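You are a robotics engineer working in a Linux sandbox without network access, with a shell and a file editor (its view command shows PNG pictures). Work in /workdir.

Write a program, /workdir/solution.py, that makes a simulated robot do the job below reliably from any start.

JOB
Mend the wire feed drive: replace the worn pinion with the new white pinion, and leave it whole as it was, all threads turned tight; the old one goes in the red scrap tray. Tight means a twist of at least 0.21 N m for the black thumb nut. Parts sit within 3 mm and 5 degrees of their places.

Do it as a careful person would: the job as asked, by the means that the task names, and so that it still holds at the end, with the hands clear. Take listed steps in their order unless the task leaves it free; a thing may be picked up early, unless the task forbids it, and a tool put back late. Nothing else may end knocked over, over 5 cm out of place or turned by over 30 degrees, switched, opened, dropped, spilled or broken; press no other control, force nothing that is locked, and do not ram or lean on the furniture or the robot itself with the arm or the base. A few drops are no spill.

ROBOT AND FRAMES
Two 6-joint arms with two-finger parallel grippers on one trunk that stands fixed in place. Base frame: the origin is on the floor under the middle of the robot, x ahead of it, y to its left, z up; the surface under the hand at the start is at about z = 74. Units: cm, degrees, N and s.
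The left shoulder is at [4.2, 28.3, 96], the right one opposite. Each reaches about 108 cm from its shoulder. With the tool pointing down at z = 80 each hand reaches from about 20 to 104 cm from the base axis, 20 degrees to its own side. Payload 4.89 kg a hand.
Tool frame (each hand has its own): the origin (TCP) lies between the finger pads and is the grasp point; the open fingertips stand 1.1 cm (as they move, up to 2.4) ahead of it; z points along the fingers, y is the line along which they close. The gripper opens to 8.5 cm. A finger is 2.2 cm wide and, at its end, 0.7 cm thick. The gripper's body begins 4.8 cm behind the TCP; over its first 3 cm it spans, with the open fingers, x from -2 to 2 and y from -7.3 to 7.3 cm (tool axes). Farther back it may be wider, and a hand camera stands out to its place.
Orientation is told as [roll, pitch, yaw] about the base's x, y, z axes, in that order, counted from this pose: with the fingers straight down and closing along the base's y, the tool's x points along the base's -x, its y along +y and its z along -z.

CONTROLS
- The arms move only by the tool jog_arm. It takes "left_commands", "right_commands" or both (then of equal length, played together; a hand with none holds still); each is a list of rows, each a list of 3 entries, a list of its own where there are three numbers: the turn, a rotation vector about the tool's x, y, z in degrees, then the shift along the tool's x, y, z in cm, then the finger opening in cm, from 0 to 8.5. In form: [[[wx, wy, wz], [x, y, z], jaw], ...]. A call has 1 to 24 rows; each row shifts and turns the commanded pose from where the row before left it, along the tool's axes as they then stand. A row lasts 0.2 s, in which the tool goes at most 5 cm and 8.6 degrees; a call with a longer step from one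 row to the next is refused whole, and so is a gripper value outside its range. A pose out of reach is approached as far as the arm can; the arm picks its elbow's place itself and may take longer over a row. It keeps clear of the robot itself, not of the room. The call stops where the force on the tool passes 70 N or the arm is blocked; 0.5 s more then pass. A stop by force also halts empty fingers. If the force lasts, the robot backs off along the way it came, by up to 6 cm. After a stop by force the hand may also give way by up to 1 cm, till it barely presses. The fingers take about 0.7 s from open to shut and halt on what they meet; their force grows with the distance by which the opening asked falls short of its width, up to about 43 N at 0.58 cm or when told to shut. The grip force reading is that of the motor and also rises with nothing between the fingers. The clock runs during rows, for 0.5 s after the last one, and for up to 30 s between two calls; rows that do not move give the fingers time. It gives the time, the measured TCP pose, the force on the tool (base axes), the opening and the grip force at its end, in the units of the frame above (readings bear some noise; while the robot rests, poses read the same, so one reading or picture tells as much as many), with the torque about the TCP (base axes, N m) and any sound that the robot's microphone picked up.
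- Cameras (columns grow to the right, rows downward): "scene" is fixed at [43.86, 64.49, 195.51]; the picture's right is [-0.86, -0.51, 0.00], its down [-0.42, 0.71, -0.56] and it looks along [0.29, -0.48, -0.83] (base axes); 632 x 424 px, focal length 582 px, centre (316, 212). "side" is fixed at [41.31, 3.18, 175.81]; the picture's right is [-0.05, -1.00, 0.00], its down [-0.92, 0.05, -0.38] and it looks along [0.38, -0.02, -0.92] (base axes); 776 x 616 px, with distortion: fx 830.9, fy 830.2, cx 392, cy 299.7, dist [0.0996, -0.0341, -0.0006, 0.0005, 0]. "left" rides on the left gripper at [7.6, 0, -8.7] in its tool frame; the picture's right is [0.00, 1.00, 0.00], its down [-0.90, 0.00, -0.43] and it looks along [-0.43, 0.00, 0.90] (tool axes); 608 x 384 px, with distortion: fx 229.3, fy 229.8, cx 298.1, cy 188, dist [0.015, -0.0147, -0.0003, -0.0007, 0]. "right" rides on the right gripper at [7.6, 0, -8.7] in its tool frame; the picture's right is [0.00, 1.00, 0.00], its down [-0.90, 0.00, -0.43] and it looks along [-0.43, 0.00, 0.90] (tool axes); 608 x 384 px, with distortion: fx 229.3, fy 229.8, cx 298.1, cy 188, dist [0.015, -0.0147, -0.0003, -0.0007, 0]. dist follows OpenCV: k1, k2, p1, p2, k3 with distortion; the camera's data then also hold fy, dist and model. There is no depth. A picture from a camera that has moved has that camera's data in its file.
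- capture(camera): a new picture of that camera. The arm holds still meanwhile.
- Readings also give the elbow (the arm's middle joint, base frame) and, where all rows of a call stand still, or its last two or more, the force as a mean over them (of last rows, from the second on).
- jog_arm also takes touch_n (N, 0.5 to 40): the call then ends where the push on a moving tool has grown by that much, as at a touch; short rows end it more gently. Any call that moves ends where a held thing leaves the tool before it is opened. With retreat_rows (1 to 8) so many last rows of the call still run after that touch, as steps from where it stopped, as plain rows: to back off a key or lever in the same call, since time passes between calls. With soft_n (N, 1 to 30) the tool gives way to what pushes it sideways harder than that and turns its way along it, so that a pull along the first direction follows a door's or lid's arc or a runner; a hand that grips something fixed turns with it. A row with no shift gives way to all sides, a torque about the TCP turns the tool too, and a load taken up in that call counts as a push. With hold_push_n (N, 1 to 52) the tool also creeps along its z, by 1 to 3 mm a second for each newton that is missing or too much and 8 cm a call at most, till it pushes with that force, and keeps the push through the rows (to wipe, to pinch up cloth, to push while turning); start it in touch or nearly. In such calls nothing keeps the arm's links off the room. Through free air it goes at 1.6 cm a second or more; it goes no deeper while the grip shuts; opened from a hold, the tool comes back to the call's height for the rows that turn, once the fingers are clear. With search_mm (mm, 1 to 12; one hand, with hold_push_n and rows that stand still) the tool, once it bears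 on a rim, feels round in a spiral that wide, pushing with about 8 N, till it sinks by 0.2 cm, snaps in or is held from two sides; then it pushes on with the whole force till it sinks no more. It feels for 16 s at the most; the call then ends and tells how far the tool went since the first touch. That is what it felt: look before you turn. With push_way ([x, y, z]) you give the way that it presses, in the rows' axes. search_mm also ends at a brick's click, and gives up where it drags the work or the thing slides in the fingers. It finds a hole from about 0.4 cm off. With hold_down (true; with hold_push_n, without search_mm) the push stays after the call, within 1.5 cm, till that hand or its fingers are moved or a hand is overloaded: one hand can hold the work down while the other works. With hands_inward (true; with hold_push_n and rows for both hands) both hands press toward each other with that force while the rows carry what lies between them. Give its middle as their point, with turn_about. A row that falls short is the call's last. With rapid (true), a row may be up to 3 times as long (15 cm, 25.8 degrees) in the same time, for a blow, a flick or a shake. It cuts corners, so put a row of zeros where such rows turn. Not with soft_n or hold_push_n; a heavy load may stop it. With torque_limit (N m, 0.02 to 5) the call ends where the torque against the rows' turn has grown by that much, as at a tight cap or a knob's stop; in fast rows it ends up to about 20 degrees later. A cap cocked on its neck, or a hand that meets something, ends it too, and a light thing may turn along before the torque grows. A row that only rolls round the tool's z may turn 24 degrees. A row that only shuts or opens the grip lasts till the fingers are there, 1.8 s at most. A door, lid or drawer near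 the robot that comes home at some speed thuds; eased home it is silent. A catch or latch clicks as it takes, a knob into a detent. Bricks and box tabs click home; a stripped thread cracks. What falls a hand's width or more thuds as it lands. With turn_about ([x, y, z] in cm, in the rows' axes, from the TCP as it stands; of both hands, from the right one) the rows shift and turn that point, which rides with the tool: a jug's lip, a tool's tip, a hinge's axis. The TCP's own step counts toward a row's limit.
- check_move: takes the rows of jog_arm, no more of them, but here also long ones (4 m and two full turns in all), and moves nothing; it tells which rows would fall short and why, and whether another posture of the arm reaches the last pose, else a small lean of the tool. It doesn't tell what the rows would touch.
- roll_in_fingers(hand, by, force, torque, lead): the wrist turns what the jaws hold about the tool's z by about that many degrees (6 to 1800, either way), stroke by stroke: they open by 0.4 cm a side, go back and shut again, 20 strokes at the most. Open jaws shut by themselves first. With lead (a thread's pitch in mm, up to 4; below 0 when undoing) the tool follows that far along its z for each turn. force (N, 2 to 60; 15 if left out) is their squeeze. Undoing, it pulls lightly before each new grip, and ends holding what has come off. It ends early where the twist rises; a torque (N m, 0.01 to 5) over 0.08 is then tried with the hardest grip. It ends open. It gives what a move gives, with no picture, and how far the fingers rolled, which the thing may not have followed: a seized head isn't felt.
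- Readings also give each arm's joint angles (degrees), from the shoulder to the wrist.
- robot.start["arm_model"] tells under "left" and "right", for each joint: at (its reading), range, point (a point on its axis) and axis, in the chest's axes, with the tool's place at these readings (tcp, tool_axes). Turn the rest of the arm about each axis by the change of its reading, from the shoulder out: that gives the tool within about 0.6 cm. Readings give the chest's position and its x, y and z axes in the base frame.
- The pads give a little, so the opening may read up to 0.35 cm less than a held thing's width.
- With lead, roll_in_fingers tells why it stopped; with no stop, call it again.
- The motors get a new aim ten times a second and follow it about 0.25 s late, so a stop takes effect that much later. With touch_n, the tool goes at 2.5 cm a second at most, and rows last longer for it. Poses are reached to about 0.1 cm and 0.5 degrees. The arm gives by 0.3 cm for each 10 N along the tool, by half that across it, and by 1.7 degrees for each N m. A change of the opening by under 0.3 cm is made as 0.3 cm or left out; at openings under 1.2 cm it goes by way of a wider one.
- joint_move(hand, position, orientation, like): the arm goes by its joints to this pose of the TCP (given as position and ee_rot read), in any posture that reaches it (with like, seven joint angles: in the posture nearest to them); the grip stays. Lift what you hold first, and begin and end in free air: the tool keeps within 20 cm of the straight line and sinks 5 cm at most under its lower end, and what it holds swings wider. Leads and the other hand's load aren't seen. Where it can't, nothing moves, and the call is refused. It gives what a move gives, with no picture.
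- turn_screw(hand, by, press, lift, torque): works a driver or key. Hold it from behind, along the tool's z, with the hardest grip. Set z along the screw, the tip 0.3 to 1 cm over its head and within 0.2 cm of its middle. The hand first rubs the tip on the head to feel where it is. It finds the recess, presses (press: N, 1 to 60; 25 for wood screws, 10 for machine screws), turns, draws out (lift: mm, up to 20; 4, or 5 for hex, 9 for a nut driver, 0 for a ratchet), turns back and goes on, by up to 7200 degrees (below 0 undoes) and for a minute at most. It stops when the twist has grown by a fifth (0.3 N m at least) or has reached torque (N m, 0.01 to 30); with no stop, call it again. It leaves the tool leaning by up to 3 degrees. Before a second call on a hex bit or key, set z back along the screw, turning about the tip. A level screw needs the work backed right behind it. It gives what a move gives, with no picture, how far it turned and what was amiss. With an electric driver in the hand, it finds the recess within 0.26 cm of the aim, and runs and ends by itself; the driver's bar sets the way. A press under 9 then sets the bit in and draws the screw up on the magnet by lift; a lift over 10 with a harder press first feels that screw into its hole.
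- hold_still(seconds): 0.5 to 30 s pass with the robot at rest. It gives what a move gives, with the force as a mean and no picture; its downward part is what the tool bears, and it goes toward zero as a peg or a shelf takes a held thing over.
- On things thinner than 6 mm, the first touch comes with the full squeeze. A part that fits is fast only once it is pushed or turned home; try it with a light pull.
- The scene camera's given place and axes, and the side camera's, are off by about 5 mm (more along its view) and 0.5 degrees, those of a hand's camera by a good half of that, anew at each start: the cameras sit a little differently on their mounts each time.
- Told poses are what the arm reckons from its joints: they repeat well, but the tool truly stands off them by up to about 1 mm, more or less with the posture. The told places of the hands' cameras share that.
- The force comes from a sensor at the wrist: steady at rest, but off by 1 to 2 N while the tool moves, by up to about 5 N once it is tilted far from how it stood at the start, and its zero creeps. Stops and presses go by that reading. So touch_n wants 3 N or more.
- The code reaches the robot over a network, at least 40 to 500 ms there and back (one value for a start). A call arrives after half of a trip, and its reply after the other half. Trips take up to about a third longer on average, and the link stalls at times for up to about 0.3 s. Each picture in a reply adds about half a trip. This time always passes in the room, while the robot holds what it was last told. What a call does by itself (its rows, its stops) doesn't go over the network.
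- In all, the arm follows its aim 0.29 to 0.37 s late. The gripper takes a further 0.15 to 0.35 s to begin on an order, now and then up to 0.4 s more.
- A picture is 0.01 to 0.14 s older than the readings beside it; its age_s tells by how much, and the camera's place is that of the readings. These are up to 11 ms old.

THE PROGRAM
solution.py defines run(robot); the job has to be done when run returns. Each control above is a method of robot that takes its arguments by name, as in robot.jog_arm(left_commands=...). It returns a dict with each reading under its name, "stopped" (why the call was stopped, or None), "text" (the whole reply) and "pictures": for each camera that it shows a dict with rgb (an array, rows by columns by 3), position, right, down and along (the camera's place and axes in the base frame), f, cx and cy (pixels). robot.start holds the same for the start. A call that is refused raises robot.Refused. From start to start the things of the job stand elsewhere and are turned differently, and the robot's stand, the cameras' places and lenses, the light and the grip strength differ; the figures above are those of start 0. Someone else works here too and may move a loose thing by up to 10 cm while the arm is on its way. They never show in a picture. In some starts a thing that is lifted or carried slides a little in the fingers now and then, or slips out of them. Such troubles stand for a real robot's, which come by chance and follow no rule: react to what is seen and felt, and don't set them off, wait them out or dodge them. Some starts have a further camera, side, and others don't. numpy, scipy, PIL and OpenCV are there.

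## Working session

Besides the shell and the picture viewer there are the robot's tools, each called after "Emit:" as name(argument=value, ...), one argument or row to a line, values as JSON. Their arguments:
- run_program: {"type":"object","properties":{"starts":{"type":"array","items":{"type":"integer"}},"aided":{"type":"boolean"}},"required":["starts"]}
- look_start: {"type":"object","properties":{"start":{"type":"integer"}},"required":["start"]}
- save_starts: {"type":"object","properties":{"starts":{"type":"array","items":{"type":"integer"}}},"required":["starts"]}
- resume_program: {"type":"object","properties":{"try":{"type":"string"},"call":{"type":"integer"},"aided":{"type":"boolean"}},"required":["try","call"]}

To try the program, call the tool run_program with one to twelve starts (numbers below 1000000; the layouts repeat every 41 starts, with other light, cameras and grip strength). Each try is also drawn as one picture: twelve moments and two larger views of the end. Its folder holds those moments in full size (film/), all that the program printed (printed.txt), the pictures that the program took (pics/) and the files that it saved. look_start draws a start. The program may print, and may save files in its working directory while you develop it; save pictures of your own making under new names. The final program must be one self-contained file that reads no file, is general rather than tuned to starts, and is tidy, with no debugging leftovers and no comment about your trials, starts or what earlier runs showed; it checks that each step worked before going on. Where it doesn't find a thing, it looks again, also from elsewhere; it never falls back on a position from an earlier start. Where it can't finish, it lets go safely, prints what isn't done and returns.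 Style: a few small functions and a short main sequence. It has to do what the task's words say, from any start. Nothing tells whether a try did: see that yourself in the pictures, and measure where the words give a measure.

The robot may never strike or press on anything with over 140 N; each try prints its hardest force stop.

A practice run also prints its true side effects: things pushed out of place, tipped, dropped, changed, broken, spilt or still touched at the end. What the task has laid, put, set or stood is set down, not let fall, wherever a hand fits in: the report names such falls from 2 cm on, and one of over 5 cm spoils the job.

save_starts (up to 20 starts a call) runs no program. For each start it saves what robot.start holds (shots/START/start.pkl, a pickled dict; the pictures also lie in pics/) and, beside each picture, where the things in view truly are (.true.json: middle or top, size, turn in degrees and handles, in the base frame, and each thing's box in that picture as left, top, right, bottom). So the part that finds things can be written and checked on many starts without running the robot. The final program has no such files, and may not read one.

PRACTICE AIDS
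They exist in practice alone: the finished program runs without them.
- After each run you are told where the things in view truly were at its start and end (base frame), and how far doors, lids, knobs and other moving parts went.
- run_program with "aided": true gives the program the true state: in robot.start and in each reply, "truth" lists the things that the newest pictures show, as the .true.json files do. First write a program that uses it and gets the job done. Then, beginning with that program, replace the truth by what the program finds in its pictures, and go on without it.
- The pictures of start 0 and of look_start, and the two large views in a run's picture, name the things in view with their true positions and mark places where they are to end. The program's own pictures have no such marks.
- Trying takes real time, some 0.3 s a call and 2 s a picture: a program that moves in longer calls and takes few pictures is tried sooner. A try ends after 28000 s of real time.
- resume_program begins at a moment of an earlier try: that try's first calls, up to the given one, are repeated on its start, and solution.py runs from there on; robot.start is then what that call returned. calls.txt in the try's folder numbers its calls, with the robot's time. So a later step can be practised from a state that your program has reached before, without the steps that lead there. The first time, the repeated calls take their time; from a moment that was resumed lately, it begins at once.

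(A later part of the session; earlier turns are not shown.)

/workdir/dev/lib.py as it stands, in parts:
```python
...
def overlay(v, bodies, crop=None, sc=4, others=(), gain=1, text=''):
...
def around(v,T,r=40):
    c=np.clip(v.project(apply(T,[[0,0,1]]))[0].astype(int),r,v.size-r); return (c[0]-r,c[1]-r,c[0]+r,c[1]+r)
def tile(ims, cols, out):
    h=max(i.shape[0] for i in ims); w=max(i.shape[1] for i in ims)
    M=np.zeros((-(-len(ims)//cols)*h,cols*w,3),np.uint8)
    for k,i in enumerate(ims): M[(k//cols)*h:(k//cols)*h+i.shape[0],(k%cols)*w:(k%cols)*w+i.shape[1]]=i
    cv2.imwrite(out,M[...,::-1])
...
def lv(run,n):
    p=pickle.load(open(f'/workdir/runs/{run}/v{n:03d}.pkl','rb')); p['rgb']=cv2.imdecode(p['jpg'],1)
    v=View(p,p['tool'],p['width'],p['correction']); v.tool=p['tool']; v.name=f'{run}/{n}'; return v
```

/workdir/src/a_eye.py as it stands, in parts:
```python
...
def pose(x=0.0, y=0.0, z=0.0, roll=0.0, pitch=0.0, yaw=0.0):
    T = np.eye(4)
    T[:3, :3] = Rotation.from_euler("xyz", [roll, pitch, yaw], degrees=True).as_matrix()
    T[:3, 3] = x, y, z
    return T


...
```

```bash
cd /workdir && grep -E ' view |==|found' runs/012_start42/log.txt | cut -c1-80 | tr '\n' ';' | cut -c1-3000; cat > dev/t6.py <<'E'
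from lib import *
ims=[]
for n,c in ((23,(77.06,12.54,74)),(24,(71.91,-5.11,84.4)),(31,(59.57,-9,74)),(32,(72,-2,86)),(34,(72,-5,84)),(35,(49,-9.1,74)),(37,(50.9,0.7,74)),(28,(72,-5,82))):
    v=lv('012_start42',n); ims.append(overlay(v,[],around(v,pose(*c),40 if n not in(34,28,35) else 80),8 if n not in (34,28,35) else 4,gain=1.4,text=str(n)))
tile(ims,4,'/workdir/v/a.png')
E
cd dev && python t6.py
```

```text
   2.3 == find_drive [];   4.4 view 1;   9.4 view 2;  13.3 view 3;  17.1 view 4;  20.8 view 5;  28.6 == take_off ['right thumb nut'];  31.5 view 6; 119.6 == take_off ['right thumb nut']; 121.1 view 7; 121.1 found right thumb nut [-16.45   1.39  -0.     0.     0.   -89.92]; 121.1 == take_off ['left thumb nut']; 123.3 view 8; 213.6 == take_off ['bearing bar']; 216.5 view 9; 236.4 == take_off ['right feed roller']; 241.3 view 10; 262.6 == take_off ['left feed roller']; 267.4 view 11; 287.4 == take_off ['left feed roller']; 291.1 view 12; 291.1 found left feed roller [-12.85  -3.83   1.47   0.1    0.2    0.15]; 291.1 == take_off ['wire guide']; 293.6 view 13; 313.1 == take_off ['cap']; 316.2 view 14; 335.4 == take_off ['worn pinion']; 340.3 view 15; 371.8 view 16; 375.6 view 17; 379.4 view 18; 379.4 == scrap ['worn pinion']; 384.1 view 19; 386.7 view 20; 386.7 found worn pinion [-13.   -13.85   0.     0.     0.    -0.  ]; 398.9 view 21; 411.3 == put_on ['white pinion']; 415.2 view 22; 418.1 view 23; 418.1 found white pinion [ 5.12 17.63  0.    0.    0.   -0.12]; 430.4 view 24; 438.4 == put_on ['cap']; 442.5 view 25; 442.5 found cap [-17.08  -8.02  -0.     0.     0.    -0.  ]; 455.0 == put_on ['cap']; 458.6 view 26; 460.5 view 27; 460.5 found cap [-20.51 -14.5   -0.     0.     0.   -89.97]; 472.7 view 28; 481.6 == put_on ['wire guide']; 485.7 view 29; 485.7 found wire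 guide [-21.11  11.84  -0.     0.     0.     0.33]; 496.2 view 30; 503.8 == put_on ['left feed roller']; 506.3 view 31; 506.3 found left feed roller [-12.43  -3.87  -0.     0.     0.   -59.84]; 518.1 view 32; 527.3 == put_on ['right feed roller']; 531.2 view 33; 531.2 found right feed roller [-15.09   7.95   0.     0.     0.    -0.  ]; 543.0 view 34; 552.0 == put_on ['bearing bar']; 555.9 view 35; 555.9 found bearing bar [-23.03  -4.    -0.     0.     0.    -0.5 ]; 567.7 view 36; 575.4 == put_on ['left thumb nut']; 579.3 view 37; 579.3 found left thumb nut [-21.07   5.87  -0.     0.     0.   -90.04]; 592.2 view 38;1332.0 == put_on ['left thumb nut'];1336.7 view 39;1340.5 view 40;1345.0 view 41;1347.3 view 42;1347.3 found left thumb nut [-0.02  3.21 11.4   0.    0.   -0.  ];1359.1 == put_on ['left thumb nut'];1360.6 view 43;1362.7 view 44;1362.7 found left thumb nut [ 0.01  3.2  11.4   0.    0.   -0.  ];1376.9 == put_on ['left thumb nut'];1380.6 view 45;1380.6 found left thumb nut [ 0.01  3.21 11.4   0.    0.   -0.  ];1394.8 == put_on ['left thumb nut'];1398.5 view 46;1398.5 found left thumb nut [ 0.01  3.19 11.4   0.    0.   -0.  ];1412.8 == put_on ['left thumb nut'];1416.5 view 47;1416.5 found left thumb nut [ 0.01  3.22 11.4   0.    0.   -0.  ];1431.0 == put_on ['left thumb nut'];1434.7 view 48;1434.7 found left thumb nut [ 0.01  3.2  11.4   0.    0.   -0.  ];1448.5 == put_on ['left thumb nut'];1452.2 view 49;1452.2 found left thumb nut [ 0.03  3.19 11.4   0.    0.   -0.  ];
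```

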